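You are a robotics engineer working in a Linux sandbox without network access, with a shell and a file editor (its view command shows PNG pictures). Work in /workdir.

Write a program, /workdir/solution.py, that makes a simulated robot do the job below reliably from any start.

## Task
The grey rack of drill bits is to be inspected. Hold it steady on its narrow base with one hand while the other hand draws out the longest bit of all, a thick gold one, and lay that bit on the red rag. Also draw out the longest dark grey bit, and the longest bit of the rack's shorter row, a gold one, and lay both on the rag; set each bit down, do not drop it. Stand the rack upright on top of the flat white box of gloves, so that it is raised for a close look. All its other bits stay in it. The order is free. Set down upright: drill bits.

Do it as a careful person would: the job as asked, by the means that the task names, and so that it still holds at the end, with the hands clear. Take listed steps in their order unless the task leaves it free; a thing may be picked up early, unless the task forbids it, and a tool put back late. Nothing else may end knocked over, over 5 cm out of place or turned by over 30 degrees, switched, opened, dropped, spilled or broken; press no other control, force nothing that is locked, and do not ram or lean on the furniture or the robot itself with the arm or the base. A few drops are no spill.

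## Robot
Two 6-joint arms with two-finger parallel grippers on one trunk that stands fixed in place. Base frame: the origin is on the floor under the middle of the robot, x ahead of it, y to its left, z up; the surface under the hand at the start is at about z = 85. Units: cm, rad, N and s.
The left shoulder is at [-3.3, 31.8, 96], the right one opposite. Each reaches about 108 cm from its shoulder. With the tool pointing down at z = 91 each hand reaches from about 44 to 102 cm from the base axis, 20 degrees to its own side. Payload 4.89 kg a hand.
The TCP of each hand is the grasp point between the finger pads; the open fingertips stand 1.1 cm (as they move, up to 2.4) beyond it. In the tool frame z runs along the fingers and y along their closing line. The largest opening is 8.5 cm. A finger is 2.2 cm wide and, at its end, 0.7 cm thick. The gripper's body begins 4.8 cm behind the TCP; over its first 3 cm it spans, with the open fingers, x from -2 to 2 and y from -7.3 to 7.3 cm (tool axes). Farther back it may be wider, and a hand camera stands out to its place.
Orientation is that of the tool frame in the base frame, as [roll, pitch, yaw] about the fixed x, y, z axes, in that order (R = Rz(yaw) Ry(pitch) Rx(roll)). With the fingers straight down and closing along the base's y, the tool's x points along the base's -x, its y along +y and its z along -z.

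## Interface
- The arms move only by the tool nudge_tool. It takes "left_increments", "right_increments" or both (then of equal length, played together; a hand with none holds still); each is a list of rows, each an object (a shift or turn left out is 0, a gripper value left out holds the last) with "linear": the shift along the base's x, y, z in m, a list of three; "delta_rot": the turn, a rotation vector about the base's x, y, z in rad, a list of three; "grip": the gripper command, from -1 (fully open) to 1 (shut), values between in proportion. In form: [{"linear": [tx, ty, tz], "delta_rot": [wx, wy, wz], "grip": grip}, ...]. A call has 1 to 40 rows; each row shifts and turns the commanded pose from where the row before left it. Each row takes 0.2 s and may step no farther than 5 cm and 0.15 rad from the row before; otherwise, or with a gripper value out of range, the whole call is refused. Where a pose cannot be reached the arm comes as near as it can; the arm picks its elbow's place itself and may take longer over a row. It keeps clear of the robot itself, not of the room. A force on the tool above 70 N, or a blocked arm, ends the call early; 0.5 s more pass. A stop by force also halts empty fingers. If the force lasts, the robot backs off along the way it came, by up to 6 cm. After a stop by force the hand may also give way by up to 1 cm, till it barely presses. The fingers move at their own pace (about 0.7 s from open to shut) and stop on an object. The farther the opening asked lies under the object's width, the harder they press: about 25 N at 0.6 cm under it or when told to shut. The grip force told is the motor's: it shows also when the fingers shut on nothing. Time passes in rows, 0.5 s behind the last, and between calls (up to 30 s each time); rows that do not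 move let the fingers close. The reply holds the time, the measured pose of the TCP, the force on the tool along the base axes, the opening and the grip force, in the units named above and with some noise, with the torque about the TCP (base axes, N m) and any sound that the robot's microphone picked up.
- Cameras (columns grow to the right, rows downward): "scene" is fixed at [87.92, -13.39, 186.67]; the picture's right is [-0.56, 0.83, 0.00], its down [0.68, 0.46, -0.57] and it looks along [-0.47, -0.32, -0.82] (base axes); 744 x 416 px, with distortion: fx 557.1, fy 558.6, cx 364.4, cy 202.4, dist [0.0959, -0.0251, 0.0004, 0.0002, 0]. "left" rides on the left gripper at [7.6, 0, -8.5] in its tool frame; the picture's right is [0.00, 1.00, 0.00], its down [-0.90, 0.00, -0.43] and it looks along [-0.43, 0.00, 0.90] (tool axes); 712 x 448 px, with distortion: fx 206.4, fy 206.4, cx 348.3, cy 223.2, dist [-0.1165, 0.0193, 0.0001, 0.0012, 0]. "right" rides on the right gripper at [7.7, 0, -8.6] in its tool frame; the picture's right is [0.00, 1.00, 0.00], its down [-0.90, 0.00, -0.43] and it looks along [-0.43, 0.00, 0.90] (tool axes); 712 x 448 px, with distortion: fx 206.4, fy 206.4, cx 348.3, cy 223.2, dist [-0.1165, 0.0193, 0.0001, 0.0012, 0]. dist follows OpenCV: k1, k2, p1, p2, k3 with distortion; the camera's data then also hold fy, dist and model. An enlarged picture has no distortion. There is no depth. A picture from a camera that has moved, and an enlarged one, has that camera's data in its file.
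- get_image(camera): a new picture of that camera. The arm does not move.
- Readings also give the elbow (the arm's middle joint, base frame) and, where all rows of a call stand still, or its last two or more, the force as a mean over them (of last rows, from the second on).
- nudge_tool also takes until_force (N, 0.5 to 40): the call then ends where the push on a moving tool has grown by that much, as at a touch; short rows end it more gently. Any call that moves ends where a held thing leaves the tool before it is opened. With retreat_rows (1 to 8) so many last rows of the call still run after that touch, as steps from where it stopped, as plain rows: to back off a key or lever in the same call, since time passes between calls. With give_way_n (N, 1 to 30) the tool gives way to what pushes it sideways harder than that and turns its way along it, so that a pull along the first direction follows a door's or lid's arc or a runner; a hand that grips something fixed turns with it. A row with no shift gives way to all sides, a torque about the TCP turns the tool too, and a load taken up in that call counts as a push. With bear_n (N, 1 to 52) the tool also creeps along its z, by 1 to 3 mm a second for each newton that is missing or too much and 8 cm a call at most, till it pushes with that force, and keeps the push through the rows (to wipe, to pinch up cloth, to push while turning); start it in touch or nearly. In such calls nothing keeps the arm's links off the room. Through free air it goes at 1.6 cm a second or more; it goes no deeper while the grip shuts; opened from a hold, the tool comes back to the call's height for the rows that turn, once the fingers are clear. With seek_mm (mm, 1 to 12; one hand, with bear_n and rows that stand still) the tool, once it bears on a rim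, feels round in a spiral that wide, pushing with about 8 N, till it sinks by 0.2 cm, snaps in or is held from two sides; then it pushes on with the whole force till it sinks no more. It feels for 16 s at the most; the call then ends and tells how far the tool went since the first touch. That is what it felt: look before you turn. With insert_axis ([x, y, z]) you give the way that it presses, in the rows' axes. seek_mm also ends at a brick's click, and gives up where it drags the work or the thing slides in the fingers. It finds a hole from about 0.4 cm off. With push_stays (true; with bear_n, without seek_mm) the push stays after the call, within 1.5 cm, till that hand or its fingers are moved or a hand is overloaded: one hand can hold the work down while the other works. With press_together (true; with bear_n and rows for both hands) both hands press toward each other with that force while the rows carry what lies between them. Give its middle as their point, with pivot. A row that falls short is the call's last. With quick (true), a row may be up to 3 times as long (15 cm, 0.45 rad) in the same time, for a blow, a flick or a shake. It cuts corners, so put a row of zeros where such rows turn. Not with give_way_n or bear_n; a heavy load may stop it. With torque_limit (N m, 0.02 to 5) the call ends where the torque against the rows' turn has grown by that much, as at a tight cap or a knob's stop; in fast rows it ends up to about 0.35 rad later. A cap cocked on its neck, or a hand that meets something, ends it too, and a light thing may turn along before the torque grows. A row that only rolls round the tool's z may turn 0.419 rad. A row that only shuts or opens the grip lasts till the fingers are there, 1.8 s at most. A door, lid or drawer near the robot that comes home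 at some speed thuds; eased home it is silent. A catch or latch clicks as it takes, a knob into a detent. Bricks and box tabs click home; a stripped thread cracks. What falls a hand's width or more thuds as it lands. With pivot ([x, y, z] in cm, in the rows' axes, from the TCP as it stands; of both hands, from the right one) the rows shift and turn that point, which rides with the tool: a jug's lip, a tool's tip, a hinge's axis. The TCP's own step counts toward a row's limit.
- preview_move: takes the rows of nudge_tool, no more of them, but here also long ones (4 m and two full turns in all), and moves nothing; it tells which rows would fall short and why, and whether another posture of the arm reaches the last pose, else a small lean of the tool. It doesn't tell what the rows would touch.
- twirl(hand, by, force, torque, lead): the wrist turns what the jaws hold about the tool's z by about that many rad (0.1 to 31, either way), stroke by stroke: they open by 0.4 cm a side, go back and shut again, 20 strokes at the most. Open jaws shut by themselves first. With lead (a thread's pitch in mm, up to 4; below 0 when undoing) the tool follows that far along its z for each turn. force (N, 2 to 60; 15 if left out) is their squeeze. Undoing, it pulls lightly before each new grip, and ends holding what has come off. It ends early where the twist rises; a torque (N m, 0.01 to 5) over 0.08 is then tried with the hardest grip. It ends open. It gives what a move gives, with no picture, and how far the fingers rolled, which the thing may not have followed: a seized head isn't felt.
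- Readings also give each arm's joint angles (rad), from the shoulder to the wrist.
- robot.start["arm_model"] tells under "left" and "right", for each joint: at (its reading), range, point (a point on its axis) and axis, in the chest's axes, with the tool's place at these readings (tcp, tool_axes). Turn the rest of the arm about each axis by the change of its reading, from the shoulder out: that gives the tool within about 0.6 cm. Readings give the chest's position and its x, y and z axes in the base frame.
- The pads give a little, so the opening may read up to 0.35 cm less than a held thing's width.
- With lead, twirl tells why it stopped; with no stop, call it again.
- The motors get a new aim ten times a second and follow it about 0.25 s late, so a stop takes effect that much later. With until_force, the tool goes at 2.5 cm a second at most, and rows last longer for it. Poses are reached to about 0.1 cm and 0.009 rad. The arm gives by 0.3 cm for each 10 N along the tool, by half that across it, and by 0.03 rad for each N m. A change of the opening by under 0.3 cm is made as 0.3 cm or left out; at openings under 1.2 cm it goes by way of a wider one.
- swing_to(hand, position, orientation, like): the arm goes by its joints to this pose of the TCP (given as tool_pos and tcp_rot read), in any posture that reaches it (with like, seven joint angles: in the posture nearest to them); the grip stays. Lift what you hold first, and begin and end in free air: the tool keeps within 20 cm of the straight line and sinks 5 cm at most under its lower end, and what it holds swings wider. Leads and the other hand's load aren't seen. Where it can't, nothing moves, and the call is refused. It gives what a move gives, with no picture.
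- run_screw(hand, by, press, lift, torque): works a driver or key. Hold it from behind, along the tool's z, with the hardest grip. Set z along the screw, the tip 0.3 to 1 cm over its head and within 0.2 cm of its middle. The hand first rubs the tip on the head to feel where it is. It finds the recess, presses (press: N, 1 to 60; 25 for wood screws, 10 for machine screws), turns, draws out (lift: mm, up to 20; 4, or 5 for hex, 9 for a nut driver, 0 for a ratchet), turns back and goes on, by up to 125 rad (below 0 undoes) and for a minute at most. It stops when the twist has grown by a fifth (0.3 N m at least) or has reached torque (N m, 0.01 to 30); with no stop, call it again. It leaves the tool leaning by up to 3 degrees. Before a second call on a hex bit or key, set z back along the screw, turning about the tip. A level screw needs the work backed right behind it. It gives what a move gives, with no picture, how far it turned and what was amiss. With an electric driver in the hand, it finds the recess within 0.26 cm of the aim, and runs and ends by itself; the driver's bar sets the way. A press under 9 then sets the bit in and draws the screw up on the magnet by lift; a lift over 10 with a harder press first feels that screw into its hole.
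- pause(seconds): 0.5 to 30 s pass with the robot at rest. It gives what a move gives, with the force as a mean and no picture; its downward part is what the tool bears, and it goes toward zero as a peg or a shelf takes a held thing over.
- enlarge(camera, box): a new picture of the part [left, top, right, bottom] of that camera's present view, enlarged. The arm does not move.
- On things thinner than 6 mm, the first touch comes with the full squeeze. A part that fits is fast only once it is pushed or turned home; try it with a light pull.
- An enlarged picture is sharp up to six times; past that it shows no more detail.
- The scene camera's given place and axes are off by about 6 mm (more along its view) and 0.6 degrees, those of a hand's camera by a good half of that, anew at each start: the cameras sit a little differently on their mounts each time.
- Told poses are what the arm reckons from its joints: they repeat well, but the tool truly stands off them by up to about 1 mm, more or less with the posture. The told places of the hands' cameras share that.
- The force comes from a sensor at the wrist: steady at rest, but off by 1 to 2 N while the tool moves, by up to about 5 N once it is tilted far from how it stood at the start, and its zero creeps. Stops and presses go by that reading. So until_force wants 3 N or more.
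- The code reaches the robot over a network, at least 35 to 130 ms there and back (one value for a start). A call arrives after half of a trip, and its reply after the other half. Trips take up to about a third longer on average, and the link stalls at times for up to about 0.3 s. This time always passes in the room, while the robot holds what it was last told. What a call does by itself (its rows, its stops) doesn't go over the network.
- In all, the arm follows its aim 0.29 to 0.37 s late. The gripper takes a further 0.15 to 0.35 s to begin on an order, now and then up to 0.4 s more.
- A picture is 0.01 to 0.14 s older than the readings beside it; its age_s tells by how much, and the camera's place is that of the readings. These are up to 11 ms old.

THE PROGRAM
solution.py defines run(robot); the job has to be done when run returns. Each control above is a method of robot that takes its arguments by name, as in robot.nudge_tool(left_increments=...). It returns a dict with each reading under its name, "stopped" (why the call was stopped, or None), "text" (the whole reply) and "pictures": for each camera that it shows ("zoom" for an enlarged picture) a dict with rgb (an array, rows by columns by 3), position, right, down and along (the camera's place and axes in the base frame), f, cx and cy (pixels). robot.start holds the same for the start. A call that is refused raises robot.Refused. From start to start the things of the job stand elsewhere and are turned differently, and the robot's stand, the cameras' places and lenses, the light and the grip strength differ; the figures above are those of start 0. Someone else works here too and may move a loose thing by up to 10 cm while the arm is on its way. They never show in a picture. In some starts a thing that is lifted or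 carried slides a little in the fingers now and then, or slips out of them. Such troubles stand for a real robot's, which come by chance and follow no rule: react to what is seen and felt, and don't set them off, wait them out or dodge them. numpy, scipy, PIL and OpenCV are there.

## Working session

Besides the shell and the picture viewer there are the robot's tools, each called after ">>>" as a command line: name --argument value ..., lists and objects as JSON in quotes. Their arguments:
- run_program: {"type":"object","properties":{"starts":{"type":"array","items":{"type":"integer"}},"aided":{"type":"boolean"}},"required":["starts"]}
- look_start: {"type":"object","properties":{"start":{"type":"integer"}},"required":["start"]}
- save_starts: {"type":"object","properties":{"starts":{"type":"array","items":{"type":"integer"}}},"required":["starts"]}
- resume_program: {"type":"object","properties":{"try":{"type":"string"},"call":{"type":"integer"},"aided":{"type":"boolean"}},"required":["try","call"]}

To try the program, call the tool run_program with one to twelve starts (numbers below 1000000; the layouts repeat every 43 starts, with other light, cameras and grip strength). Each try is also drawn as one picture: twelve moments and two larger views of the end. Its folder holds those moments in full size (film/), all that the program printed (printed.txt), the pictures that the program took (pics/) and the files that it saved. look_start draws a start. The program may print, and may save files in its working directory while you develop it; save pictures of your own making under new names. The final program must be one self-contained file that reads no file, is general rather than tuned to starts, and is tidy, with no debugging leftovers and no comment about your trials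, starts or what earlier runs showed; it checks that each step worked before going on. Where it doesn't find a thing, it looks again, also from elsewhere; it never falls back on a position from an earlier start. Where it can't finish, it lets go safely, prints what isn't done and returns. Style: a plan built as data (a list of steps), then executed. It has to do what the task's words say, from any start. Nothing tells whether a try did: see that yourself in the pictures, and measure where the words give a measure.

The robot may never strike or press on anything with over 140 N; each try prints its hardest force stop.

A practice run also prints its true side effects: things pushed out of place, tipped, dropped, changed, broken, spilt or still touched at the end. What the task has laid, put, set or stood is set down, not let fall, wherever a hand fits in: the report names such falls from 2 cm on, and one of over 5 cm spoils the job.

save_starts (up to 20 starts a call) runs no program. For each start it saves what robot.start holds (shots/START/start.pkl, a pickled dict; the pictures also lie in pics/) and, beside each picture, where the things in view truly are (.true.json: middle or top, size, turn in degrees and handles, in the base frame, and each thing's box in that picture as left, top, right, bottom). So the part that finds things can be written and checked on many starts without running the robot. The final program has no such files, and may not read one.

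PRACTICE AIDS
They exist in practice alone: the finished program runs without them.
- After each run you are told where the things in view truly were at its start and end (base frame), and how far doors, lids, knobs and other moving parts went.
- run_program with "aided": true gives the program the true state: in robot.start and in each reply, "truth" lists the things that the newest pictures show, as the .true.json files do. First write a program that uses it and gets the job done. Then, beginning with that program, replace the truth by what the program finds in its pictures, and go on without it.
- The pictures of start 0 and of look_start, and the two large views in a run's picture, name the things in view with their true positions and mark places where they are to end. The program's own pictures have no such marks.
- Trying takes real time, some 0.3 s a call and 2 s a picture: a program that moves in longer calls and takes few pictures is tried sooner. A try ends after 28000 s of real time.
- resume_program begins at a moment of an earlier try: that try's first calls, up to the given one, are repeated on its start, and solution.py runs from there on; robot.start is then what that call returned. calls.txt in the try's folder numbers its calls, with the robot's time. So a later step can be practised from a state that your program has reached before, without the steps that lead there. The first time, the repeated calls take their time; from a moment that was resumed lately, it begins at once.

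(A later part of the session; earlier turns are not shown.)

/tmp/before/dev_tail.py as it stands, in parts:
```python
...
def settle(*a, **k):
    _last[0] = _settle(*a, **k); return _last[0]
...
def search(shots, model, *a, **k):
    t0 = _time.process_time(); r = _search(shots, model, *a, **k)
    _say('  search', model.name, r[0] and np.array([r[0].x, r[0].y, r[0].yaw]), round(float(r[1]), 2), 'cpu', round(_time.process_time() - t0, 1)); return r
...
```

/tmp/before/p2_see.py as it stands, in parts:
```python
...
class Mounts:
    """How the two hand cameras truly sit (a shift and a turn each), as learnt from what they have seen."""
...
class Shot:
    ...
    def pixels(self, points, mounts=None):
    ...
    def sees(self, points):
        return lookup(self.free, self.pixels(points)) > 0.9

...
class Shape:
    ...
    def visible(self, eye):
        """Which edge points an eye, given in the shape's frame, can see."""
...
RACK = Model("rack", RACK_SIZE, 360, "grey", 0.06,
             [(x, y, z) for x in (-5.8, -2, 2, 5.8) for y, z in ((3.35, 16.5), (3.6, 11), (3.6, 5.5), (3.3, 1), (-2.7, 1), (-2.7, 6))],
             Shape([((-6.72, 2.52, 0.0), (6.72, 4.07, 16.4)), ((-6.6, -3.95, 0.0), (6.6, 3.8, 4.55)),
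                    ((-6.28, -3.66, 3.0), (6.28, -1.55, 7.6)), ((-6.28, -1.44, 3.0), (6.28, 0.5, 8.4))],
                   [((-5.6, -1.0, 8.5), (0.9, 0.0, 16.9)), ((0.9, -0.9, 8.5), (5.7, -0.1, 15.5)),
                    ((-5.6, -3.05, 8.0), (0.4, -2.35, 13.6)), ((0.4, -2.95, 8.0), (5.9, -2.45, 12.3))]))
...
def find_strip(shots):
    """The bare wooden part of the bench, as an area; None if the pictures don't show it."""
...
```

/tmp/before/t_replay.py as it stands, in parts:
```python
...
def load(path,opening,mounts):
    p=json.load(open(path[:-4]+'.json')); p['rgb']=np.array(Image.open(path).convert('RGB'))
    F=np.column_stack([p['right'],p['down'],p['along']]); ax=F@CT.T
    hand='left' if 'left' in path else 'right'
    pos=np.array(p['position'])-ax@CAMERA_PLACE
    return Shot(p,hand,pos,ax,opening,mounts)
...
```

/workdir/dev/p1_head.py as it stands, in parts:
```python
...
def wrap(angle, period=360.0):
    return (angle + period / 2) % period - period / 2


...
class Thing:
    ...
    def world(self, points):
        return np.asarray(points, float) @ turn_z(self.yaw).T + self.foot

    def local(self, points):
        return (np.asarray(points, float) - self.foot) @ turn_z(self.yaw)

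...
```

View /tmp/ends.png

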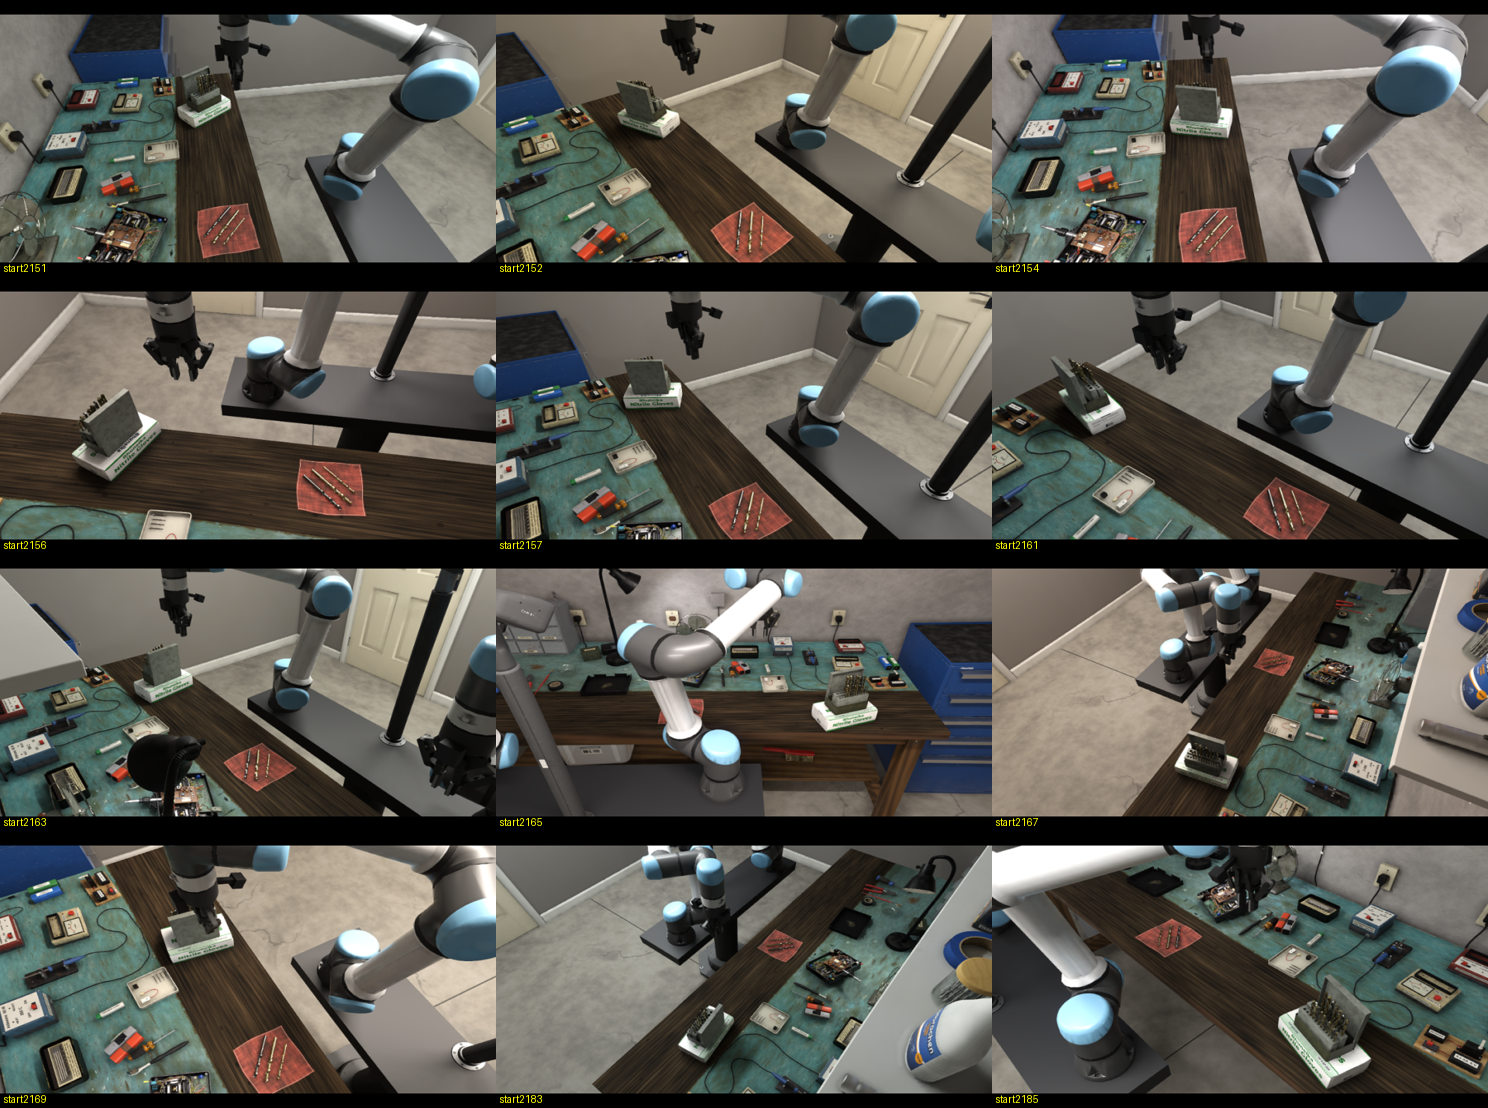

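>>> run_program --starts '[2171,2174,2177,2178,2180,2181,2155,2158,2175,2176,2190,2164]'

```text
start 2171: the program ran to its end; ended at 274 s after 111 calls; force stops 0; side effects: none; picture: runs/029_start2171/film.png
truly, at the start (base frame, cm): drill index middle [38.3, -56.3, 93.2], turned 170.0 degrees; 10 mm drill bit middle [43.3, -56.7, 95.7], turned -106.0 degrees; shop rag middle [43.3, -24.2, 85.1], its own corners [[34.4, -16.0, 85.1], [35.0, -32.7, 85.2], [51.7, -32.2, 85.1], [51.1, -15.5, 85.2]], 100% lying open; 9.5 mm drill bit middle [41.9, -56.4, 95.5], turned -69.0 degrees; 6.8 mm drill bit middle [43.8, -54.5, 93.6], turned 170.0 degrees; box of nitrile gloves middle [43.2, -86.4, 88.3], turned -137.0 degrees; corroded battery plug middle [65.7, -15.0, 88.7], turned 63.0 degrees; old battery lead middle [67.5, -17.4, 89.0]; corroded charge port middle [70.2, -13.9, 88.7], turned -110.0 degrees; old board plug middle [68.9, -17.9, 88.7], turned -110.0 degrees; transmitter back cover middle [62.8, 11.1, 86.2], turned 94.0 degrees; lamp knob middle [77.7, 2.1, 135.0], turned to 90.0 degrees (shut 0.0, open 90.0); right stick yoke middle [74.2, -18.6, 89.4], turned to 0.4 degrees (shut -28.0, open 28.0); radio transmitter middle [73.8, -24.1, 90.4], turned -110.0 degrees; left stick yoke middle [70.4, -29.1, 89.4], turned to 0.4 degrees (shut -28.0, open 28.0); 7 mm drill bit middle [33.1, -54.9, 94.4], turned -170.0 degrees
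truly, at the end (base frame, cm): drill index middle [43.2, -86.3, 99.8], turned -137.0 degrees; 10 mm drill bit middle [43.3, -24.4, 85.6], turned 138.0 degrees; shop rag middle [43.3, -24.2, 85.1], its own corners [[34.4, -16.0, 85.1], [35.0, -32.7, 85.2], [51.7, -32.2, 85.1], [51.1, -15.5, 85.2]], 100% lying open; 9.5 mm drill bit middle [45.7, -26.6, 85.5], turned 137.0 degrees; 6.8 mm drill bit middle [40.9, -22.2, 85.4], turned -44.0 degrees; box of nitrile gloves middle [43.2, -86.4, 88.3], turned -137.0 degrees; 6.4 mm drill bit middle [43.5, -82.3, 100.1], turned -63.0 degrees; 9 mm drill bit middle [44.5, -84.4, 101.9], turned 21.0 degrees; 6 mm drill bit middle [42.7, -83.0, 99.9], turned -26.0 degrees; 8.7 mm drill bit middle [43.5, -85.3, 101.7], turned 58.0 degrees; 5.8 mm drill bit middle [42.0, -83.7, 99.8], turned 11.0 degrees; 5.5 mm drill bit middle [41.2, -84.4, 99.7], turned 48.0 degrees; 8.5 mm drill bit middle [42.5, -86.3, 101.7], turned 95.0 degrees; 5.2 mm drill bit middle [40.5, -85.1, 99.5], turned 85.0 degrees; 8 mm drill bit middle [41.6, -87.1, 101.4], turned 132.0 degrees; 5 mm drill bit middle [39.8, -85.8, 99.4], turned 122.0 degrees
truly, parts that move: lamp knob turns from 0 (shut) to 90 (open) degrees: 90 at the start, 90 to 90 on the way, 90 at the end; right stick yoke turns from -28 (shut) to 28 (open) degrees: 0.4 at the start, 0.4 to 0.4 on the way, 0.4 at the end; left stick yoke turns from -28 (shut) to 28 (open) degrees: 0.4 at the start, 0.4 to 0.4 on the way, 0.4 at the end; tester button slides from 0 (shut) to 3 (open) mm: -0 at the start, -0 to -0 on the way, -0 at the end; receiver switch slides from 0 (shut) to 10 (open) mm: 0 at the start, 0 to 0 on the way, 0 at the end
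Done.

start 2174: the program ran to its end; ended at 317 s after 131 calls; force stops 0; side effects: none; picture: runs/029_start2174/film.png
truly, at the start (base frame, cm): drill index middle [43.3, -40.8, 93.2], turned 83.0 degrees; 10 mm drill bit middle [43.2, -45.9, 95.7], turned 167.0 degrees; shop rag middle [48.3, -14.2, 85.1], its own corners [[39.4, -6.0, 85.1], [40.0, -22.7, 85.2], [56.7, -22.2, 85.1], [56.1, -5.5, 85.2]], 100% lying open; 9.5 mm drill bit middle [43.4, -44.4, 95.5], turned -156.0 degrees; 6.8 mm drill bit middle [45.4, -46.3, 93.6], turned 83.0 degrees; box of nitrile gloves middle [47.1, -79.2, 88.3], turned -126.0 degrees; 9 mm drill bit middle [43.5, -43.0, 95.3], turned -119.0 degrees; 8.7 mm drill bit middle [43.7, -41.7, 95.1], turned -82.0 degrees; 8.5 mm drill bit middle [43.8, -40.4, 95.1], turned -45.0 degrees; 6.4 mm drill bit middle [45.6, -44.1, 93.5], turned 157.0 degrees; 8 mm drill bit middle [44.0, -39.1, 94.8], turned -8.0 degrees; 6 mm drill bit middle [45.8, -43.0, 93.3], turned -166.0 degrees; 5.8 mm drill bit middle [45.9, -42.0, 93.2], turned -129.0 degrees; 7.5 mm drill bit middle [44.1, -37.9, 94.6], turned 29.0 degrees; 5.5 mm drill bit middle [46.0, -41.0, 93.1], turned -92.0 degrees; 7.2 mm drill bit middle [44.3, -36.7, 94.5], turned 66.0 degrees
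truly, at the end (base frame, cm): drill index middle [47.1, -79.1, 99.8], turned -126.0 degrees; 10 mm drill bit middle [48.4, -14.8, 85.6], turned 137.0 degrees; shop rag middle [48.3, -14.2, 85.1], its own corners [[39.4, -6.0, 85.1], [40.0, -22.7, 85.2], [56.7, -22.2, 85.1], [56.1, -5.5, 85.2]], 100% lying open; 9.5 mm drill bit middle [50.4, -17.1, 85.5], turned 136.0 degrees; 6.8 mm drill bit middle [45.8, -12.5, 85.4], turned -44.0 degrees; box of nitrile gloves middle [47.1, -79.2, 88.3], turned -126.0 degrees; 6.4 mm drill bit middle [46.7, -75.1, 100.1], turned -52.0 degrees; 9 mm drill bit middle [48.1, -77.1, 101.9], turned 32.0 degrees; 6 mm drill bit middle [46.1, -76.0, 99.9], turned -15.0 degrees; 8.7 mm drill bit middle [47.3, -78.2, 101.7], turned 69.0 degrees; 5.8 mm drill bit middle [45.5, -76.8, 99.8], turned 21.0 degrees; 8.5 mm drill bit middle [46.5, -79.2, 101.7], turned 106.0 degrees; 5.5 mm drill bit middle [44.9, -77.7, 99.7], turned 58.0 degrees; 8 mm drill bit middle [45.7, -80.3, 101.4], turned 142.0 degrees; 5.2 mm drill bit middle [44.3, -78.5, 99.5], turned 95.0 degrees; 5 mm drill bit middle [43.7, -79.2, 99.4], turned 132.0 degrees
truly, parts that move: receiver switch slides from 0 (shut) to 10 (open) mm: 0 at the start, 0 to 0 on the way, 0 at the end; tester button slides from 0 (shut) to 3 (open) mm: -0 at the start, -0 to -0 on the way, -0 at the end; servo arm turns from -50 (shut) to 50 (open) degrees: -0 at the start, -0 to -0 on the way, -0 at the end
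Trouble with 'bring the rack within reach of both hands': the rack is not seen where it was
Trouble with 'bring the rack within reach of both hands': the rack is not seen where it was
Done.

start 2177: the program ran to its end; ended at 264 s after 111 calls; force stops 0; side effects: none; picture: runs/029_start2177/film.png
truly, at the start (base frame, cm): drill index middle [43.3, -45.3, 93.2], turned -59.0 degrees; 10 mm drill bit middle [40.3, -41.3, 95.7], turned 25.0 degrees; shop rag middle [43.3, -14.2, 85.1], its own corners [[34.4, -6.0, 85.1], [35.0, -22.7, 85.2], [51.7, -22.2, 85.1], [51.1, -5.5, 85.2]], 100% lying open; 9.5 mm drill bit middle [41.1, -42.5, 95.5], turned 62.0 degrees; 6.8 mm drill bit middle [38.3, -42.3, 93.6], turned -59.0 degrees; box of nitrile gloves middle [42.4, -73.1, 88.3], turned -48.0 degrees; 7 mm drill bit middle [45.7, -50.1, 94.4], turned -39.0 degrees; 7.2 mm drill bit middle [45.1, -49.1, 94.5], turned -76.0 degrees; 7.5 mm drill bit middle [44.5, -48.1, 94.6], turned -113.0 degrees; 8 mm drill bit middle [43.8, -47.0, 94.8], turned -150.0 degrees; 8.5 mm drill bit middle [43.2, -45.9, 95.1], turned 173.0 degrees; 8.7 mm drill bit middle [42.5, -44.8, 95.1], turned 136.0 degrees; 9 mm drill bit middle [41.8, -43.7, 95.3], turned 99.0 degrees; 4 mm drill bit middle [44.0, -51.6, 92.4], turned -12.0 degrees; 4.5 mm drill bit middle [43.1, -50.1, 92.6], turned -86.0 degrees; 4.2 mm drill bit middle [43.6, -50.8, 92.5], turned -49.0 degrees
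truly, at the end (base frame, cm): drill index middle [42.2, -73.2, 99.8], turned -49.0 degrees; 10 mm drill bit middle [43.2, -14.5, 85.6], turned 137.0 degrees; shop rag middle [43.3, -14.2, 85.1], its own corners [[34.4, -6.0, 85.1], [35.0, -22.7, 85.2], [51.7, -22.2, 85.1], [51.1, -5.5, 85.2]], 100% lying open; 9.5 mm drill bit middle [45.5, -16.8, 85.5], turned 137.0 degrees; 6.8 mm drill bit middle [40.9, -12.2, 85.4], turned -43.0 degrees; box of nitrile gloves middle [42.4, -73.1, 88.3], turned -48.0 degrees; 9 mm drill bit middle [40.4, -71.8, 101.9], turned 109.0 degrees; 8.7 mm drill bit middle [41.3, -72.8, 101.7], turned 146.0 degrees; 8.5 mm drill bit middle [42.1, -73.8, 101.7], turned -177.0 degrees; 8 mm drill bit middle [43.0, -74.8, 101.4], turned -140.0 degrees; 6.4 mm drill bit middle [38.2, -72.7, 100.1], turned 25.0 degrees; 7.5 mm drill bit middle [43.8, -75.7, 101.2], turned -103.0 degrees; 6 mm drill bit middle [38.9, -73.5, 99.9], turned 62.0 degrees; 5.8 mm drill bit middle [39.6, -74.2, 99.8], turned 99.0 degrees; 7.2 mm drill bit middle [44.6, -76.6, 101.1], turned -66.0 degrees; 5.5 mm drill bit middle [40.3, -75.0, 99.7], turned 136.0 degrees
Done.

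start 2178: the program ran to its end; ended at 258 s after 111 calls; force stops 0; side effects: none; picture: runs/029_start2178/film.png
truly, at the start (base frame, cm): drill index middle [56.5, -45.7, 93.2], turned -91.0 degrees; 10 mm drill bit middle [56.0, -40.7, 95.7], turned -7.0 degrees; shop rag middle [48.3, -24.2, 85.1], its own corners [[39.4, -16.0, 85.1], [40.0, -32.7, 85.2], [56.7, -32.2, 85.1], [56.1, -15.5, 85.2]], 100% lying open; 9.5 mm drill bit middle [56.0, -42.1, 95.5], turned 30.0 degrees; 6.8 mm drill bit middle [53.8, -40.5, 93.6], turned -91.0 degrees; box of nitrile gloves middle [49.6, -71.9, 88.3], turned 178.0 degrees; 7 mm drill bit middle [55.9, -51.0, 94.4], turned -71.0 degrees; 7.2 mm drill bit middle [56.0, -49.9, 94.5], turned -108.0 degrees; 7.5 mm drill bit middle [56.0, -48.7, 94.6], turned -145.0 degrees; 8 mm drill bit middle [56.0, -47.4, 94.8], turned 178.0 degrees; 8.5 mm drill bit middle [56.0, -46.2, 95.1], turned 141.0 degrees; 8.7 mm drill bit middle [56.0, -44.8, 95.1], turned 104.0 degrees; 4 mm drill bit middle [53.7, -51.4, 92.4], turned -44.0 degrees; 9 mm drill bit middle [56.0, -43.5, 95.3], turned 67.0 degrees; 4.2 mm drill bit middle [53.7, -50.5, 92.5], turned -81.0 degrees; 4.5 mm drill bit middle [53.8, -49.6, 92.6], turned -118.0 degrees
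truly, at the end (base frame, cm): drill index middle [49.5, -72.1, 99.8], turned -1.0 degrees; 10 mm drill bit middle [47.9, -24.6, 85.6], turned 137.0 degrees; shop rag middle [48.3, -24.2, 85.1], its own corners [[39.4, -16.0, 85.1], [40.0, -32.7, 85.2], [56.7, -32.2, 85.1], [56.1, -15.5, 85.2]], 100% lying open; 9.5 mm drill bit middle [50.1, -26.8, 85.5], turned 136.0 degrees; 6.8 mm drill bit middle [45.4, -22.3, 85.4], turned -44.0 degrees; box of nitrile gloves middle [49.6, -71.9, 88.3], turned 178.0 degrees; 9 mm drill bit middle [47.3, -72.5, 101.8], turned 157.0 degrees; 8.7 mm drill bit middle [48.6, -72.6, 101.7], turned -166.0 degrees; 8.5 mm drill bit middle [50.0, -72.6, 101.6], turned -129.0 degrees; 8 mm drill bit middle [51.2, -72.6, 101.4], turned -92.0 degrees; 7.5 mm drill bit middle [52.5, -72.6, 101.2], turned -55.0 degrees; 7.2 mm drill bit middle [53.6, -72.6, 101.1], turned -18.0 degrees; 7 mm drill bit middle [54.8, -72.7, 101.0], turned 19.0 degrees; 6.4 mm drill bit middle [46.5, -74.7, 100.0], turned 73.0 degrees; 6 mm drill bit middle [47.5, -74.7, 99.8], turned 110.0 degrees; 4 mm drill bit middle [55.1, -74.9, 99.0], turned 46.0 degrees
Done.

start 2180: the program ran to its end; ended at 263 s after 111 calls; force stops 0; side effects: none; picture: runs/029_start2180/film.png
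truly, at the start (base frame, cm): drill index middle [44.6, -44.8, 93.2], turned 24.0 degrees; 10 mm drill bit middle [40.2, -47.4, 95.7], turned 108.0 degrees; shop rag middle [43.3, -24.2, 85.1], its own corners [[34.4, -16.0, 85.1], [35.0, -32.7, 85.2], [51.7, -32.2, 85.1], [51.1, -15.5, 85.2]], 100% lying open; 9.5 mm drill bit middle [41.5, -46.8, 95.5], turned 145.0 degrees; 6.8 mm drill bit middle [41.0, -49.4, 93.6], turned 24.0 degrees; box of nitrile gloves middle [39.9, -94.6, 88.3], turned -47.0 degrees; 9 mm drill bit middle [42.8, -46.2, 95.3], turned -178.0 degrees; 8.7 mm drill bit middle [44.0, -45.6, 95.1], turned -141.0 degrees; 8.5 mm drill bit middle [45.2, -45.1, 95.1], turned -104.0 degrees; 6.4 mm drill bit middle [43.0, -48.5, 93.5], turned 98.0 degrees; 8 mm drill bit middle [46.4, -44.6, 94.8], turned -67.0 degrees; 6 mm drill bit middle [44.0, -48.1, 93.3], turned 135.0 degrees; 5.8 mm drill bit middle [44.9, -47.6, 93.2], turned 172.0 degrees; 5.5 mm drill bit middle [45.8, -47.2, 93.1], turned -151.0 degrees; 7.5 mm drill bit middle [47.5, -44.1, 94.6], turned -30.0 degrees; 5.2 mm drill bit middle [46.7, -46.8, 92.9], turned -114.0 degrees
truly, at the end (base frame, cm): drill index middle [39.8, -94.6, 99.8], turned -47.0 degrees; 10 mm drill bit middle [43.2, -24.3, 85.6], turned 138.0 degrees; shop rag middle [43.3, -24.2, 85.1], its own corners [[34.4, -16.0, 85.1], [35.0, -32.7, 85.2], [51.7, -32.2, 85.1], [51.1, -15.5, 85.2]], 100% lying open; 9.5 mm drill bit middle [45.6, -26.5, 85.5], turned 137.0 degrees; 6.8 mm drill bit middle [40.8, -22.1, 85.4], turned -43.0 degrees; box of nitrile gloves middle [39.9, -94.6, 88.3], turned -47.0 degrees; insulating tape middle [62.0, 33.0, 85.9], turned -90.0 degrees; cover screw middle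 [58.7, -66.3, 85.4], turned 3.0 degrees; pliers middle [63.2, 45.3, 85.8], turned 10.0 degrees; cover screw middle [59.9, -66.2, 85.4], turned 3.0 degrees; cover screw middle [61.1, -66.2, 85.4], turned 3.0 degrees; cover screw middle [62.3, -66.1, 85.4], turned 3.0 degrees; new battery lead middle [64.8, -61.8, 85.4]; spares tray middle [64.0, -63.5, 85.7], turned -87.0 degrees; 9 mm drill bit middle [38.0, -93.3, 101.9], turned 111.0 degrees; new battery plug middle [67.6, -60.2, 85.6], turned -90.0 degrees
truly, parts that move: receiver switch slides from 0 (shut) to 10 (open) mm: 0 at the start, 0 to 0 on the way, 0 at the end; tester button slides from 0 (shut) to 3 (open) mm: -0 at the start, -0 to -0 on the way, -0 at the end
Done.

start 2181: the program ran to its end; ended at 274 s after 111 calls; force stops 0; side effects: none; picture: runs/029_start2181/film.png
truly, at the start (base frame, cm): drill index middle [41.3, -52.4, 93.2], turned -172.0 degrees; 10 mm drill bit middle [46.3, -51.2, 95.7], turned -88.0 degrees; shop rag middle [48.3, -19.2, 85.1], its own corners [[39.4, -11.0, 85.1], [40.0, -27.7, 85.2], [56.7, -27.2, 85.1], [56.1, -10.5, 85.2]], 100% lying open; 9.5 mm drill bit middle [44.8, -51.4, 95.5], turned -51.0 degrees; 6.8 mm drill bit middle [46.1, -49.0, 93.6], turned -172.0 degrees; box of nitrile gloves middle [49.9, -87.1, 88.3], turned 62.0 degrees; 7 mm drill bit middle [36.0, -52.6, 94.4], turned -152.0 degrees; 7.2 mm drill bit middle [37.1, -52.5, 94.5], turned 171.0 degrees; 7.5 mm drill bit middle [38.3, -52.3, 94.6], turned 134.0 degrees; 8 mm drill bit middle [39.5, -52.1, 94.8], turned 97.0 degrees; 8.5 mm drill bit middle [40.8, -52.0, 95.1], turned 60.0 degrees; 8.7 mm drill bit middle [42.1, -51.8, 95.1],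 turned 23.0 degrees; 9 mm drill bit middle [43.5, -51.6, 95.3], turned -14.0 degrees; 4 mm drill bit middle [35.3, -50.5, 92.4], turned -125.0 degrees; 4.2 mm drill bit middle [36.2, -50.4, 92.5], turned -162.0 degrees; 4.5 mm drill bit middle [37.1, -50.3, 92.6], turned 161.0 degrees
truly, at the end (base frame, cm): drill index middle [49.9, -87.2, 99.8], turned -119.0 degrees; 10 mm drill bit middle [48.4, -19.9, 85.6], turned 137.0 degrees; shop rag middle [48.3, -19.2, 85.1], its own corners [[39.4, -11.0, 85.1], [40.0, -27.7, 85.2], [56.7, -27.2, 85.1], [56.1, -10.5, 85.2]], 100% lying open; 9.5 mm drill bit middle [50.6, -22.1, 85.5], turned 137.0 degrees; 6.8 mm drill bit middle [46.0, -17.7, 85.4], turned -44.0 degrees; box of nitrile gloves middle [49.9, -87.1, 88.3], turned 62.0 degrees; 6.4 mm drill bit middle [49.0, -83.3, 100.0], turned -45.0 degrees; 9 mm drill bit middle [50.6, -85.0, 101.8], turned 39.0 degrees; 6 mm drill bit middle [48.5, -84.2, 99.8], turned -8.0 degrees; 8.7 mm drill bit middle [49.9, -86.2, 101.7], turned 76.0 degrees; 5.8 mm drill bit middle [48.0, -85.1, 99.8], turned 29.0 degrees; 5.5 mm drill bit middle [47.5, -86.0, 99.6], turned 66.0 degrees; 8.5 mm drill bit middle [49.3, -87.4, 101.6], turned 113.0 degrees; 5.2 mm drill bit middle [47.0, -86.9, 99.5], turned 103.0 degrees; 8 mm drill bit middle [48.7, -88.5, 101.4], turned 150.0 degrees; 5 mm drill bit middle [46.6, -87.7, 99.4], turned 140.0 degrees
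truly, parts that move: lamp knob turns from 0 (shut) to 90 (open) degrees: 90 at the start, 90 to 90 on the way, 90 at the end; tester button slides from 0 (shut) to 3 (open) mm: -0 at the start, -0 to -0 on the way, -0 at the end; servo arm turns from -50 (shut) to 50 (open) degrees: -0 at the start, -0 to -0 on the way, -0 at the end; receiver switch slides from 0 (shut) to 10 (open) mm: 0 at the start, 0 to 0 on the way, 0 at the end
Done.

start 2155: the program ran to its end; ended at 256 s after 114 calls; force stops 0; side effects: none; picture: runs/029_start2155/film.png
truly, at the start (base frame, cm): drill index middle [46.6, -44.7, 93.2], turned 60.0 degrees; 10 mm drill bit middle [44.5, -49.3, 95.7], turned 144.0 degrees; shop rag middle [48.3, -19.2, 85.1], its own corners [[39.4, -11.0, 85.1], [40.0, -27.7, 85.2], [56.7, -27.2, 85.1], [56.1, -10.5, 85.2]], 100% lying open; 9.5 mm drill bit middle [45.2, -48.1, 95.5], turned -179.0 degrees; 6.8 mm drill bit middle [46.3, -50.6, 93.6], turned 60.0 degrees; box of nitrile gloves middle [48.7, -62.6, 88.3], turned 167.0 degrees; 9 mm drill bit middle [45.9, -46.9, 95.3], turned -142.0 degrees; 8.7 mm drill bit middle [46.6, -45.7, 95.1], turned -105.0 degrees; 8.5 mm drill bit middle [47.3, -44.6, 95.1], turned -68.0 degrees; 8 mm drill bit middle [47.9, -43.5, 94.8], turned -31.0 degrees; 6.4 mm drill bit middle [47.4, -48.7, 93.5], turned 134.0 degrees; 6 mm drill bit middle [48.0, -47.7, 93.3], turned 171.0 degrees; 7.5 mm drill bit middle [48.5, -42.4, 94.6], turned 6.0 degrees; 5.8 mm drill bit middle [48.5, -46.8, 93.2], turned -152.0 degrees; 7.2 mm drill bit middle [49.2, -41.4, 94.5], turned 43.0 degrees; 5.5 mm drill bit middle [49.0, -46.0, 93.1], turned -115.0 degrees
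truly, at the end (base frame, cm): drill index middle [49.0, -62.7, 99.8], turned -13.0 degrees; 10 mm drill bit middle [48.5, -19.1, 85.6], turned 137.0 degrees; shop rag middle [48.3, -19.2, 85.1], its own corners [[39.4, -11.0, 85.1], [40.0, -27.7, 85.2], [56.7, -27.2, 85.1], [56.1, -10.5, 85.2]], 100% lying open; 9.5 mm drill bit middle [50.9, -21.3, 85.5], turned 137.0 degrees; 6.8 mm drill bit middle [46.1, -16.8, 85.4], turned -43.0 degrees; box of nitrile gloves middle [48.7, -62.6, 88.3], turned 167.0 degrees; 9 mm drill bit middle [46.7, -62.6, 101.8], turned 145.0 degrees; 8.7 mm drill bit middle [48.0, -62.9, 101.7], turned -178.0 degrees; 8.5 mm drill bit middle [49.3, -63.2, 101.6], turned -141.0 degrees; 8 mm drill bit middle [50.6, -63.5, 101.4], turned -104.0 degrees; 7.5 mm drill bit middle [51.8, -63.8, 101.2], turned -67.0 degrees; 6.4 mm drill bit middle [45.5, -64.6, 100.0], turned 61.0 degrees; 7.2 mm drill bit middle [52.9, -64.0, 101.1], turned -30.0 degrees; 6 mm drill bit middle [46.5, -64.8, 99.8], turned 98.0 degrees; 5.8 mm drill bit middle [47.5, -65.1, 99.8], turned 135.0 degrees; 7 mm drill bit middle [54.1, -64.3, 101.0], turned 7.0 degrees
Done.

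start 2158: the program ran to its end; ended at 258 s after 112 calls; force stops 0; side effects: none; picture: runs/029_start2158/film.png
truly, at the start (base frame, cm): drill index middle [53.2, -44.7, 93.2], turned -24.0 degrees; 10 mm drill bit middle [48.4, -43.1, 95.7], turned 60.0 degrees; shop rag middle [43.3, -19.2, 85.1], its own corners [[34.4, -11.0, 85.1], [35.0, -27.7, 85.2], [51.7, -27.2, 85.1], [51.1, -10.5, 85.2]], 100% lying open; 9.5 mm drill bit middle [49.7, -43.6, 95.5], turned 97.0 degrees; 6.8 mm drill bit middle [47.3, -45.0, 93.6], turned -24.0 degrees; box of nitrile gloves middle [38.9, -63.4, 88.3], turned 33.0 degrees; 9 mm drill bit middle [50.9, -44.2, 95.3], turned 134.0 degrees; 8.7 mm drill bit middle [52.2, -44.7, 95.1], turned 171.0 degrees; 8.5 mm drill bit middle [53.4, -45.3, 95.1], turned -152.0 degrees; 6.4 mm drill bit middle [49.3, -45.9, 93.5], turned 50.0 degrees; 8 mm drill bit middle [54.6, -45.8, 94.8], turned -115.0 degrees; 6 mm drill bit middle [50.3, -46.3, 93.3], turned 87.0 degrees; 5.8 mm drill bit middle [51.3, -46.7, 93.2], turned 124.0 degrees; 7.5 mm drill bit middle [55.7, -46.3, 94.6], turned -78.0 degrees; 5.5 mm drill bit middle [52.2, -47.2, 93.1], turned 161.0 degrees; 5.2 mm drill bit middle [53.1, -47.5, 92.9], turned -162.0 degrees
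truly, at the end (base frame, cm): drill index middle [39.0, -63.5, 99.8], turned -148.0 degrees; 10 mm drill bit middle [43.4, -19.7, 85.6], turned 138.0 degrees; shop rag middle [43.3, -19.2, 85.1], its own corners [[34.4, -11.0, 85.1], [35.0, -27.7, 85.2], [51.7, -27.2, 85.1], [51.1, -10.5, 85.2]], 100% lying open; 9.5 mm drill bit middle [45.6, -21.9, 85.5], turned 137.0 degrees; 6.8 mm drill bit middle [41.1, -17.2, 85.4], turned -44.0 degrees; box of nitrile gloves middle [38.9, -63.4, 88.3], turned 33.0 degrees; 9 mm drill bit middle [40.7, -61.9, 101.8], turned 10.0 degrees; 8.7 mm drill bit middle [39.5, -62.6, 101.7], turned 47.0 degrees; 8.5 mm drill bit middle [38.4, -63.3, 101.6], turned 84.0 degrees; 6.4 mm drill bit middle [40.1, -59.6, 100.0], turned -74.0 degrees; 6 mm drill bit middle [39.2, -60.2, 99.8], turned -37.0 degrees; 8 mm drill bit middle [37.3, -64.0, 101.4], turned 121.0 degrees; 5.8 mm drill bit middle [38.3, -60.8, 99.8], turned 0.0 degrees; 5.5 mm drill bit middle [37.5, -61.3, 99.6], turned 37.0 degrees; 7.5 mm drill bit middle [36.3, -64.7, 101.2], turned 158.0 degrees; 5.2 mm drill bit middle [36.7, -61.8, 99.5], turned 74.0 degrees
Done.

start 2175: the program ran to its end; ended at 265 s after 115 calls; force stops 0; side effects: none; picture: runs/029_start2175/film.png
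truly, at the start (base frame, cm): drill index middle [54.0, -38.0, 93.2], turned -70.0 degrees; 10 mm drill bit middle [51.8, -33.5, 95.7], turned 14.0 degrees; shop rag middle [48.3, -19.2, 85.1], its own corners [[39.4, -11.0, 85.1], [40.0, -27.7, 85.2], [56.7, -27.2, 85.1], [56.1, -10.5, 85.2]], 100% lying open; 9.5 mm drill bit middle [52.3, -34.8, 95.5], turned 51.0 degrees; 6.8 mm drill bit middle [49.7, -34.0, 93.6], turned -70.0 degrees; box of nitrile gloves middle [45.2, -64.4, 88.3], turned 54.0 degrees; 7 mm drill bit middle [55.3, -43.2, 94.4], turned -50.0 degrees; 7.2 mm drill bit middle [54.9, -42.1, 94.5], turned -87.0 degrees; 4.2 mm drill bit middle [53.1, -43.5, 92.5], turned -60.0 degrees; 4.5 mm drill bit middle [52.8, -42.7, 92.6], turned -97.0 degrees; 7.5 mm drill bit middle [54.5, -41.0, 94.6], turned -124.0 degrees; 4.8 mm drill bit middle [52.5, -41.8, 92.8], turned -134.0 degrees; 8 mm drill bit middle [54.1, -39.8, 94.8], turned -161.0 degrees; 5 mm drill bit middle [52.2, -40.9, 92.8], turned -171.0 degrees; 8.5 mm drill bit middle [53.7, -38.6, 95.1], turned 162.0 degrees; 5.2 mm drill bit middle [51.8, -40.0, 92.9], turned 152.0 degrees
truly, at the end (base frame, cm): drill index middle [45.2, -64.4, 99.8], turned -127.0 degrees; 10 mm drill bit middle [48.1, -19.6, 85.6], turned 137.0 degrees; shop rag middle [48.3, -19.2, 85.1], its own corners [[39.4, -11.0, 85.1], [40.0, -27.7, 85.2], [56.7, -27.2, 85.1], [56.1, -10.5, 85.2]], 100% lying open; 9.5 mm drill bit middle [50.5, -21.7, 85.5], turned 137.0 degrees; 6.8 mm drill bit middle [45.8, -17.4, 85.4], turned -44.0 degrees; box of nitrile gloves middle [45.2, -64.4, 88.3], turned 53.0 degrees; 9 mm drill bit middle [46.2, -62.3, 101.8], turned 31.0 degrees; 8.7 mm drill bit middle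 [45.4, -63.4, 101.7], turned 68.0 degrees; 8.5 mm drill bit middle [44.6, -64.5, 101.6], turned 105.0 degrees; 6.4 mm drill bit middle [44.9, -60.4, 100.0], turned -53.0 degrees; 8 mm drill bit middle [43.8, -65.5, 101.4], turned 142.0 degrees; 6 mm drill bit middle [44.2, -61.2, 99.8], turned -16.0 degrees; 5.8 mm drill bit middle [43.6, -62.1, 99.8], turned 21.0 degrees; 7.5 mm drill bit middle [43.1, -66.5, 101.2], turned 179.0 degrees; 5.5 mm drill bit middle [43.0, -62.9, 99.6], turned 58.0 degrees; 5.2 mm drill bit middle [42.4, -63.7, 99.5], turned 95.0 degrees
truly, parts that move: lamp knob turns from 0 (shut) to 90 (open) degrees: 90 at the start, 90 to 90 on the way, 90 at the end
Done.

start 2176: the program ran to its end; ended at 252 s after 111 calls; force stops 0; side effects: none; picture: runs/029_start2176/film.png
truly, at the start (base frame, cm): drill index middle [47.6, -51.4, 93.2], turned -147.0 degrees; 10 mm drill bit middle [51.6, -48.2, 95.7], turned -63.0 degrees; shop rag middle [53.3, -19.2, 85.1], its own corners [[44.4, -11.0, 85.1], [45.0, -27.7, 85.2], [61.7, -27.2, 85.1], [61.1, -10.5, 85.2]], 100% lying open; 9.5 mm drill bit middle [50.3, -49.0, 95.5], turned -26.0 degrees; 6.8 mm drill bit middle [50.5, -46.3, 93.6], turned -147.0 degrees; box of nitrile gloves middle [57.5, -86.6, 88.3], turned -120.0 degrees; 8.7 mm drill bit middle [48.1, -50.5, 95.1], turned 48.0 degrees; 9 mm drill bit middle [49.2, -49.8, 95.3], turned 11.0 degrees; 8.5 mm drill bit middle [46.9, -51.2, 95.1], turned 85.0 degrees; 8 mm drill bit middle [45.9, -51.9, 94.8], turned 122.0 degrees; 7.5 mm drill bit middle [44.8, -52.6, 94.6], turned 159.0 degrees; 7.2 mm drill bit middle [43.8, -53.2, 94.5], turned -164.0 degrees; 7 mm drill bit middle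 [42.9, -53.9, 94.4], turned -127.0 degrees; 6.4 mm drill bit middle [48.6, -47.5, 93.5], turned -73.0 degrees; 5.8 mm drill bit middle [46.9, -48.6, 93.2], turned 1.0 degrees; 6 mm drill bit middle [47.7, -48.1, 93.3], turned -36.0 degrees
truly, at the end (base frame, cm): drill index middle [57.3, -86.6, 99.8], turned -120.0 degrees; 10 mm drill bit middle [53.3, -19.5, 85.6], turned 138.0 degrees; shop rag middle [53.3, -19.2, 85.1], its own corners [[44.4, -11.0, 85.1], [45.0, -27.7, 85.2], [61.7, -27.2, 85.1], [61.1, -10.5, 85.2]], 100% lying open; 9.5 mm drill bit middle [55.7, -21.8, 85.5], turned 138.0 degrees; 6.8 mm drill bit middle [51.0, -17.1, 85.4], turned -43.0 degrees; box of nitrile gloves middle [57.5, -86.6, 88.3], turned -120.0 degrees; 6.4 mm drill bit middle [56.4, -82.6, 100.1], turned -46.0 degrees; 6 mm drill bit middle [55.9, -83.6, 99.9], turned -9.0 degrees; 9 mm drill bit middle [58.0, -84.4, 101.9], turned 38.0 degrees; 5.8 mm drill bit middle [55.4, -84.5, 99.8], turned 28.0 degrees; 8.7 mm drill bit middle [57.3, -85.6, 101.7], turned 75.0 degrees; 5.5 mm drill bit middle [54.9, -85.3, 99.7], turned 65.0 degrees; 8.5 mm drill bit middle [56.6, -86.7, 101.7], turned 112.0 degrees; 5.2 mm drill bit middle [54.4, -86.2, 99.5], turned 102.0 degrees; 8 mm drill bit middle [56.0, -87.8, 101.4], turned 149.0 degrees; 5 mm drill bit middle [53.9, -87.0, 99.4], turned 139.0 degrees
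truly, parts that move: receiver switch slides from 0 (shut) to 10 (open) mm: 0 at the start, 0 to 0 on the way, 0 at the end; tester button slides from 0 (shut) to 3 (open) mm: -0 at the start, -0 to -0 on the way, -0 at the end; servo arm turns from -50 (shut) to 50 (open) degrees: -0 at the start, -0 to -0 on the way, -0 at the end
Done.

start 2190: the program ran to its end; ended at 253 s after 111 calls; force stops 0; side effects: none; picture: runs/029_start2190/film.png
truly, at the start (base frame, cm): drill index middle [49.4, -53.9, 93.2], turned 19.0 degrees; 10 mm drill bit middle [44.8, -56.0, 95.7], turned 103.0 degrees; shop rag middle [53.3, -19.2, 85.1], its own corners [[44.4, -11.0, 85.1], [45.0, -27.7, 85.2], [61.7, -27.2, 85.1], [61.1, -10.5, 85.2]], 100% lying open; 9.5 mm drill bit middle [46.2, -55.5, 95.5], turned 140.0 degrees; 6.8 mm drill bit middle [45.4, -58.1, 93.6], turned 19.0 degrees; box of nitrile gloves middle [50.6, -78.3, 88.3], turned -95.0 degrees; 9 mm drill bit middle [47.5, -55.1, 95.3], turned 177.0 degrees; 8.7 mm drill bit middle [48.8, -54.7, 95.1], turned -146.0 degrees; 8.5 mm drill bit middle [50.0, -54.2, 95.1], turned -109.0 degrees; 8 mm drill bit middle [51.2, -53.8, 94.8], turned -72.0 degrees; 7.5 mm drill bit middle [52.4, -53.4, 94.6], turned -35.0 degrees; 7.2 mm drill bit middle [53.5, -53.1, 94.5], turned 2.0 degrees; 7 mm drill bit middle [54.6, -52.7, 94.4], turned 39.0 degrees; 6.4 mm drill bit middle [47.5, -57.4, 93.5], turned 93.0 degrees; 6 mm drill bit middle [48.5, -57.1, 93.3], turned 130.0 degrees; 5.8 mm drill bit middle [49.5, -56.8, 93.2], turned 167.0 degrees
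truly, at the end (base frame, cm): drill index middle [50.5, -78.3, 99.8], turned -95.0 degrees; 10 mm drill bit middle [53.8, -19.4, 85.6], turned 137.0 degrees; shop rag middle [53.3, -19.2, 85.1], its own corners [[44.4, -11.0, 85.1], [45.0, -27.7, 85.2], [61.7, -27.2, 85.1], [61.1, -10.5, 85.2]], 100% lying open; 9.5 mm drill bit middle [56.1, -21.6, 85.5], turned 137.0 degrees; 6.8 mm drill bit middle [51.5, -17.2, 85.4], turned -43.0 degrees; box of nitrile gloves middle [50.6, -78.3, 88.3], turned -95.0 degrees; 9 mm drill bit middle [50.3, -76.0, 101.9], turned 63.0 degrees; 6.4 mm drill bit middle [48.1, -75.1, 100.1], turned -21.0 degrees; 8.7 mm drill bit middle [50.1, -77.4, 101.7], turned 100.0 degrees; 6 mm drill bit middle [48.0, -76.2, 99.9], turned 16.0 degrees; 8.5 mm drill bit middle [50.0, -78.7, 101.7], turned 137.0 degrees; 5.8 mm drill bit middle [47.9, -77.2, 99.8], turned 53.0 degrees; 5.5 mm drill bit middle [47.9, -78.2, 99.7], turned 90.0 degrees; 8 mm drill bit middle [49.9, -80.0, 101.4], turned 174.0 degrees; 5.2 mm drill bit middle [47.8, -79.2, 99.5], turned 127.0 degrees; 7.5 mm drill bit middle [49.8, -81.2, 101.2], turned -149.0 degrees
Done.

start 2164: the program ran to its end; ended at 278 s after 111 calls; force stops 0; side effects: none; picture: runs/029_start2164/film.png
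truly, at the start (base frame, cm): drill index middle [45.7, -39.9, 93.2], turned 103.0 degrees; 10 mm drill bit middle [47.3, -44.8, 95.7], turned -173.0 degrees; shop rag middle [48.3, -19.2, 85.1], its own corners [[39.4, -11.0, 85.1], [40.0, -27.7, 85.2], [56.7, -27.2, 85.1], [56.1, -10.5, 85.2]], 100% lying open; 9.5 mm drill bit middle [47.0, -43.4, 95.5], turned -136.0 degrees; 6.8 mm drill bit middle [49.5, -44.4, 93.6], turned 103.0 degrees; box of nitrile gloves middle [49.2, -63.9, 88.3], turned 90.0 degrees; 9 mm drill bit middle [46.7, -42.0, 95.3], turned -99.0 degrees; 8.7 mm drill bit middle [46.4, -40.7, 95.1], turned -62.0 degrees; 8.5 mm drill bit middle [46.1, -39.4, 95.1], turned -25.0 degrees; 8 mm drill bit middle [45.8, -38.2, 94.8], turned 12.0 degrees; 7.5 mm drill bit middle [45.5, -37.0, 94.6], turned 49.0 degrees; 7.2 mm drill bit middle [45.3, -35.8, 94.5], turned 86.0 degrees; 7 mm drill bit middle [45.0, -34.6, 94.4], turned 123.0 degrees; 6.4 mm drill bit middle [49.0, -42.3, 93.5], turned 177.0 degrees; 6 mm drill bit middle [48.8, -41.2, 93.3], turned -146.0 degrees; 5.8 mm drill bit middle [48.5, -40.2, 93.2], turned -109.0 degrees
truly, at the end (base frame, cm): drill index middle [49.3, -64.0, 99.8], turned -89.0 degrees; 10 mm drill bit middle [48.1, -19.4, 85.6], turned 138.0 degrees; shop rag middle [48.3, -19.2, 85.1], its own corners [[39.4, -11.0, 85.1], [40.0, -27.7, 85.2], [56.7, -27.2, 85.1], [56.1, -10.5, 85.2]], 100% lying open; 9.5 mm drill bit middle [50.5, -21.5, 85.5], turned 137.0 degrees; 6.8 mm drill bit middle [45.9, -17.1, 85.4], turned -44.0 degrees; box of nitrile gloves middle [49.2, -63.9, 88.3], turned 90.0 degrees; 9 mm drill bit middle [48.8, -61.8, 101.8], turned 69.0 degrees; 8.7 mm drill bit middle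 [48.8, -63.1, 101.7], turned 106.0 degrees; 8.5 mm drill bit middle [48.8, -64.4, 101.6], turned 143.0 degrees; 6.4 mm drill bit middle [46.6, -61.0, 100.0], turned -15.0 degrees; 6 mm drill bit middle [46.6, -62.1, 99.8], turned 22.0 degrees; 8 mm drill bit middle [48.8, -65.7, 101.4], turned 180.0 degrees; 5.8 mm drill bit middle [46.6, -63.1, 99.8], turned 59.0 degrees; 7.5 mm drill bit middle [48.9, -66.9, 101.2], turned -143.0 degrees; 5.5 mm drill bit middle [46.6, -64.1, 99.6], turned 96.0 degrees; 5.2 mm drill bit middle [46.6, -65.1, 99.5], turned 133.0 degrees
Done.
```

```bash
cd /workdir/dev && cat > _n.py <<'EOF'
from t_replay import *
import cv2
d='/workdir/runs/029_start2174/pics/'
fs=[f for f in sorted(glob.glob(d+'*.png')) if not os.path.basename(f).startswith('000')][:14]
for f in fs: print(os.path.basename(f),np.array(json.load(open(f[:-4]+'.json'))['position']),end='; ')
print()
P=lambda t:np.array([t.x,t.y,wrap(t.yaw)])
m=Mounts(); ims=[]; st=None
for k in range(3):
    S=[load(f,o,m) for f,o in zip(fs[4*k:4*k+4],(8.5,8.5,8.5,2.7) if k==0 else (8.5,2.7,2.7,2.7))]
    st=st or find_strip(S[:2]); r0,sc=search(S[:2],RACK,st+np.array([2,-2,2,-2]))
    f3=settle(S[:3],RACK,r0); f4=settle(S,RACK,r0)
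    print(k,'search',P(r0),round(sc,2),'| +slant',P(f3.thing),f3.support,'| +lid',P(f4.thing),f4.support,'moved',np.linalg.norm(f4.thing.foot-f3.thing.foot).round(2),f4.values[3:6])
    s=S[3]; im=cv2.resize(np.ascontiguousarray((255*(s.picture['rgb']/255.)**.6).astype(np.uint8)),None,fx=1.5,fy=1.5)
    pts=f4.thing.world(RACK.shape.points[RACK.shape.visible(f4.thing.local(s.origin))]); pts=pts[s.sees(pts)]
    for u,v in s.pixels(pts,f4.values[3:]): cv2.circle(im,(int(1.5*u+.25),int(1.5*v+.25)),1,(255,0,0),-1)
    ims.append(im[80:560,320:720])
Image.fromarray(np.hstack(ims)).save('/tmp/a.png')
EOF
python3 _n.py; head -45 ../runs/029_start2174/calls.txt | awk '{printf "%s:%s:%s ",$1,$2,substr($4,1,3)}'
```

```text
003_left.png [ 45.79  -5.01 129.97]; 004_right.png [ 46.06 -54.87 130.03]; 007_right.png [ 28.93 -43.35 117.53]; 011_right.png [ 41.14 -32.47 116.  ]; 016_left.png [ 45.89  -4.97 130.11]; 017_right.png [ 46.04 -54.93 129.94]; 020_right.png [ 25.35 -31.31 114.57]; 024_right.png [ 41.32 -32.17 115.97]; 029_left.png [ 45.91  -4.98 130.1 ]; 030_right.png [ 46.03 -54.93 130.04]; 033_right.png [ 51.91 -29.19 114.64]; 037_right.png [ 39.25 -48.39 115.72]; 053_right.png [ 45.21 -26.95 115.85]; 059_right.png [ 54.08 -46.59 106.5 ]; 
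0 search [ 36.75 -40.02 -97.05] 0.53 | +slant [ 36.79 -40.26 -96.79] [0.6  0.62 0.47] | +lid [ 36.91 -40.01 -96.76] [0.6  0.63 0.46 0.57] moved 0.28 [0.03 0.16 0.36]
1 search [ 36.76 -40.01 -97.14] 0.54 | +slant [ 36.88 -39.79 -97.17] [0.62 0.61 0.53] | +lid [ 36.89 -39.87 -97.08] [0.62 0.61 0.53 0.57] moved 0.09 [0.01 0.08 0.3 ]
2 search [ 43.31 -40.87  83.43] 0.61 | +slant [ 43.46 -40.75  83.35] [0.75 0.67 0.73] | +lid [ 43.4  -40.76  83.53] [0.75 0.62 0.74 0.75] moved 0.06 [-0.03  0.13  0.25]
1:1.7:nud 2:3.9:nud 3:3.9:get 4:4.0:get 5:13.7:nud 6:13.8:get 7:18.4:nud 8:23.3:nud 9:23.4:get 10:28.1:pau 11:29.2:nud 12:33.3:nud 13:33.3:get 14:33.4:get 15:43.0:nud 16:43.0:get 17:46.5:nud 18:49.9:nud 19:49.9:get 20:54.1:pau 21:55.2:nud 22:59.3:nud 23:59.4:get 24:59.4:get 25:71.2:nud 26:71.3:get 27:74.9:nud 28:82.4:nud 29:82.4:get 30:86.6:nud 31:90.1:nud 32:91.3:pau 33:92.8:nud 34:94.7:nud 35:95.8:pau 36:103.0:nud 37:105.5:nud 38:106.6:nud 39:108.3:nud 40:110.7:nud 41:110.7:get 42:113.2:nud 43:114.5:nud 44:117.7:nud 45:119.8:nud 
```

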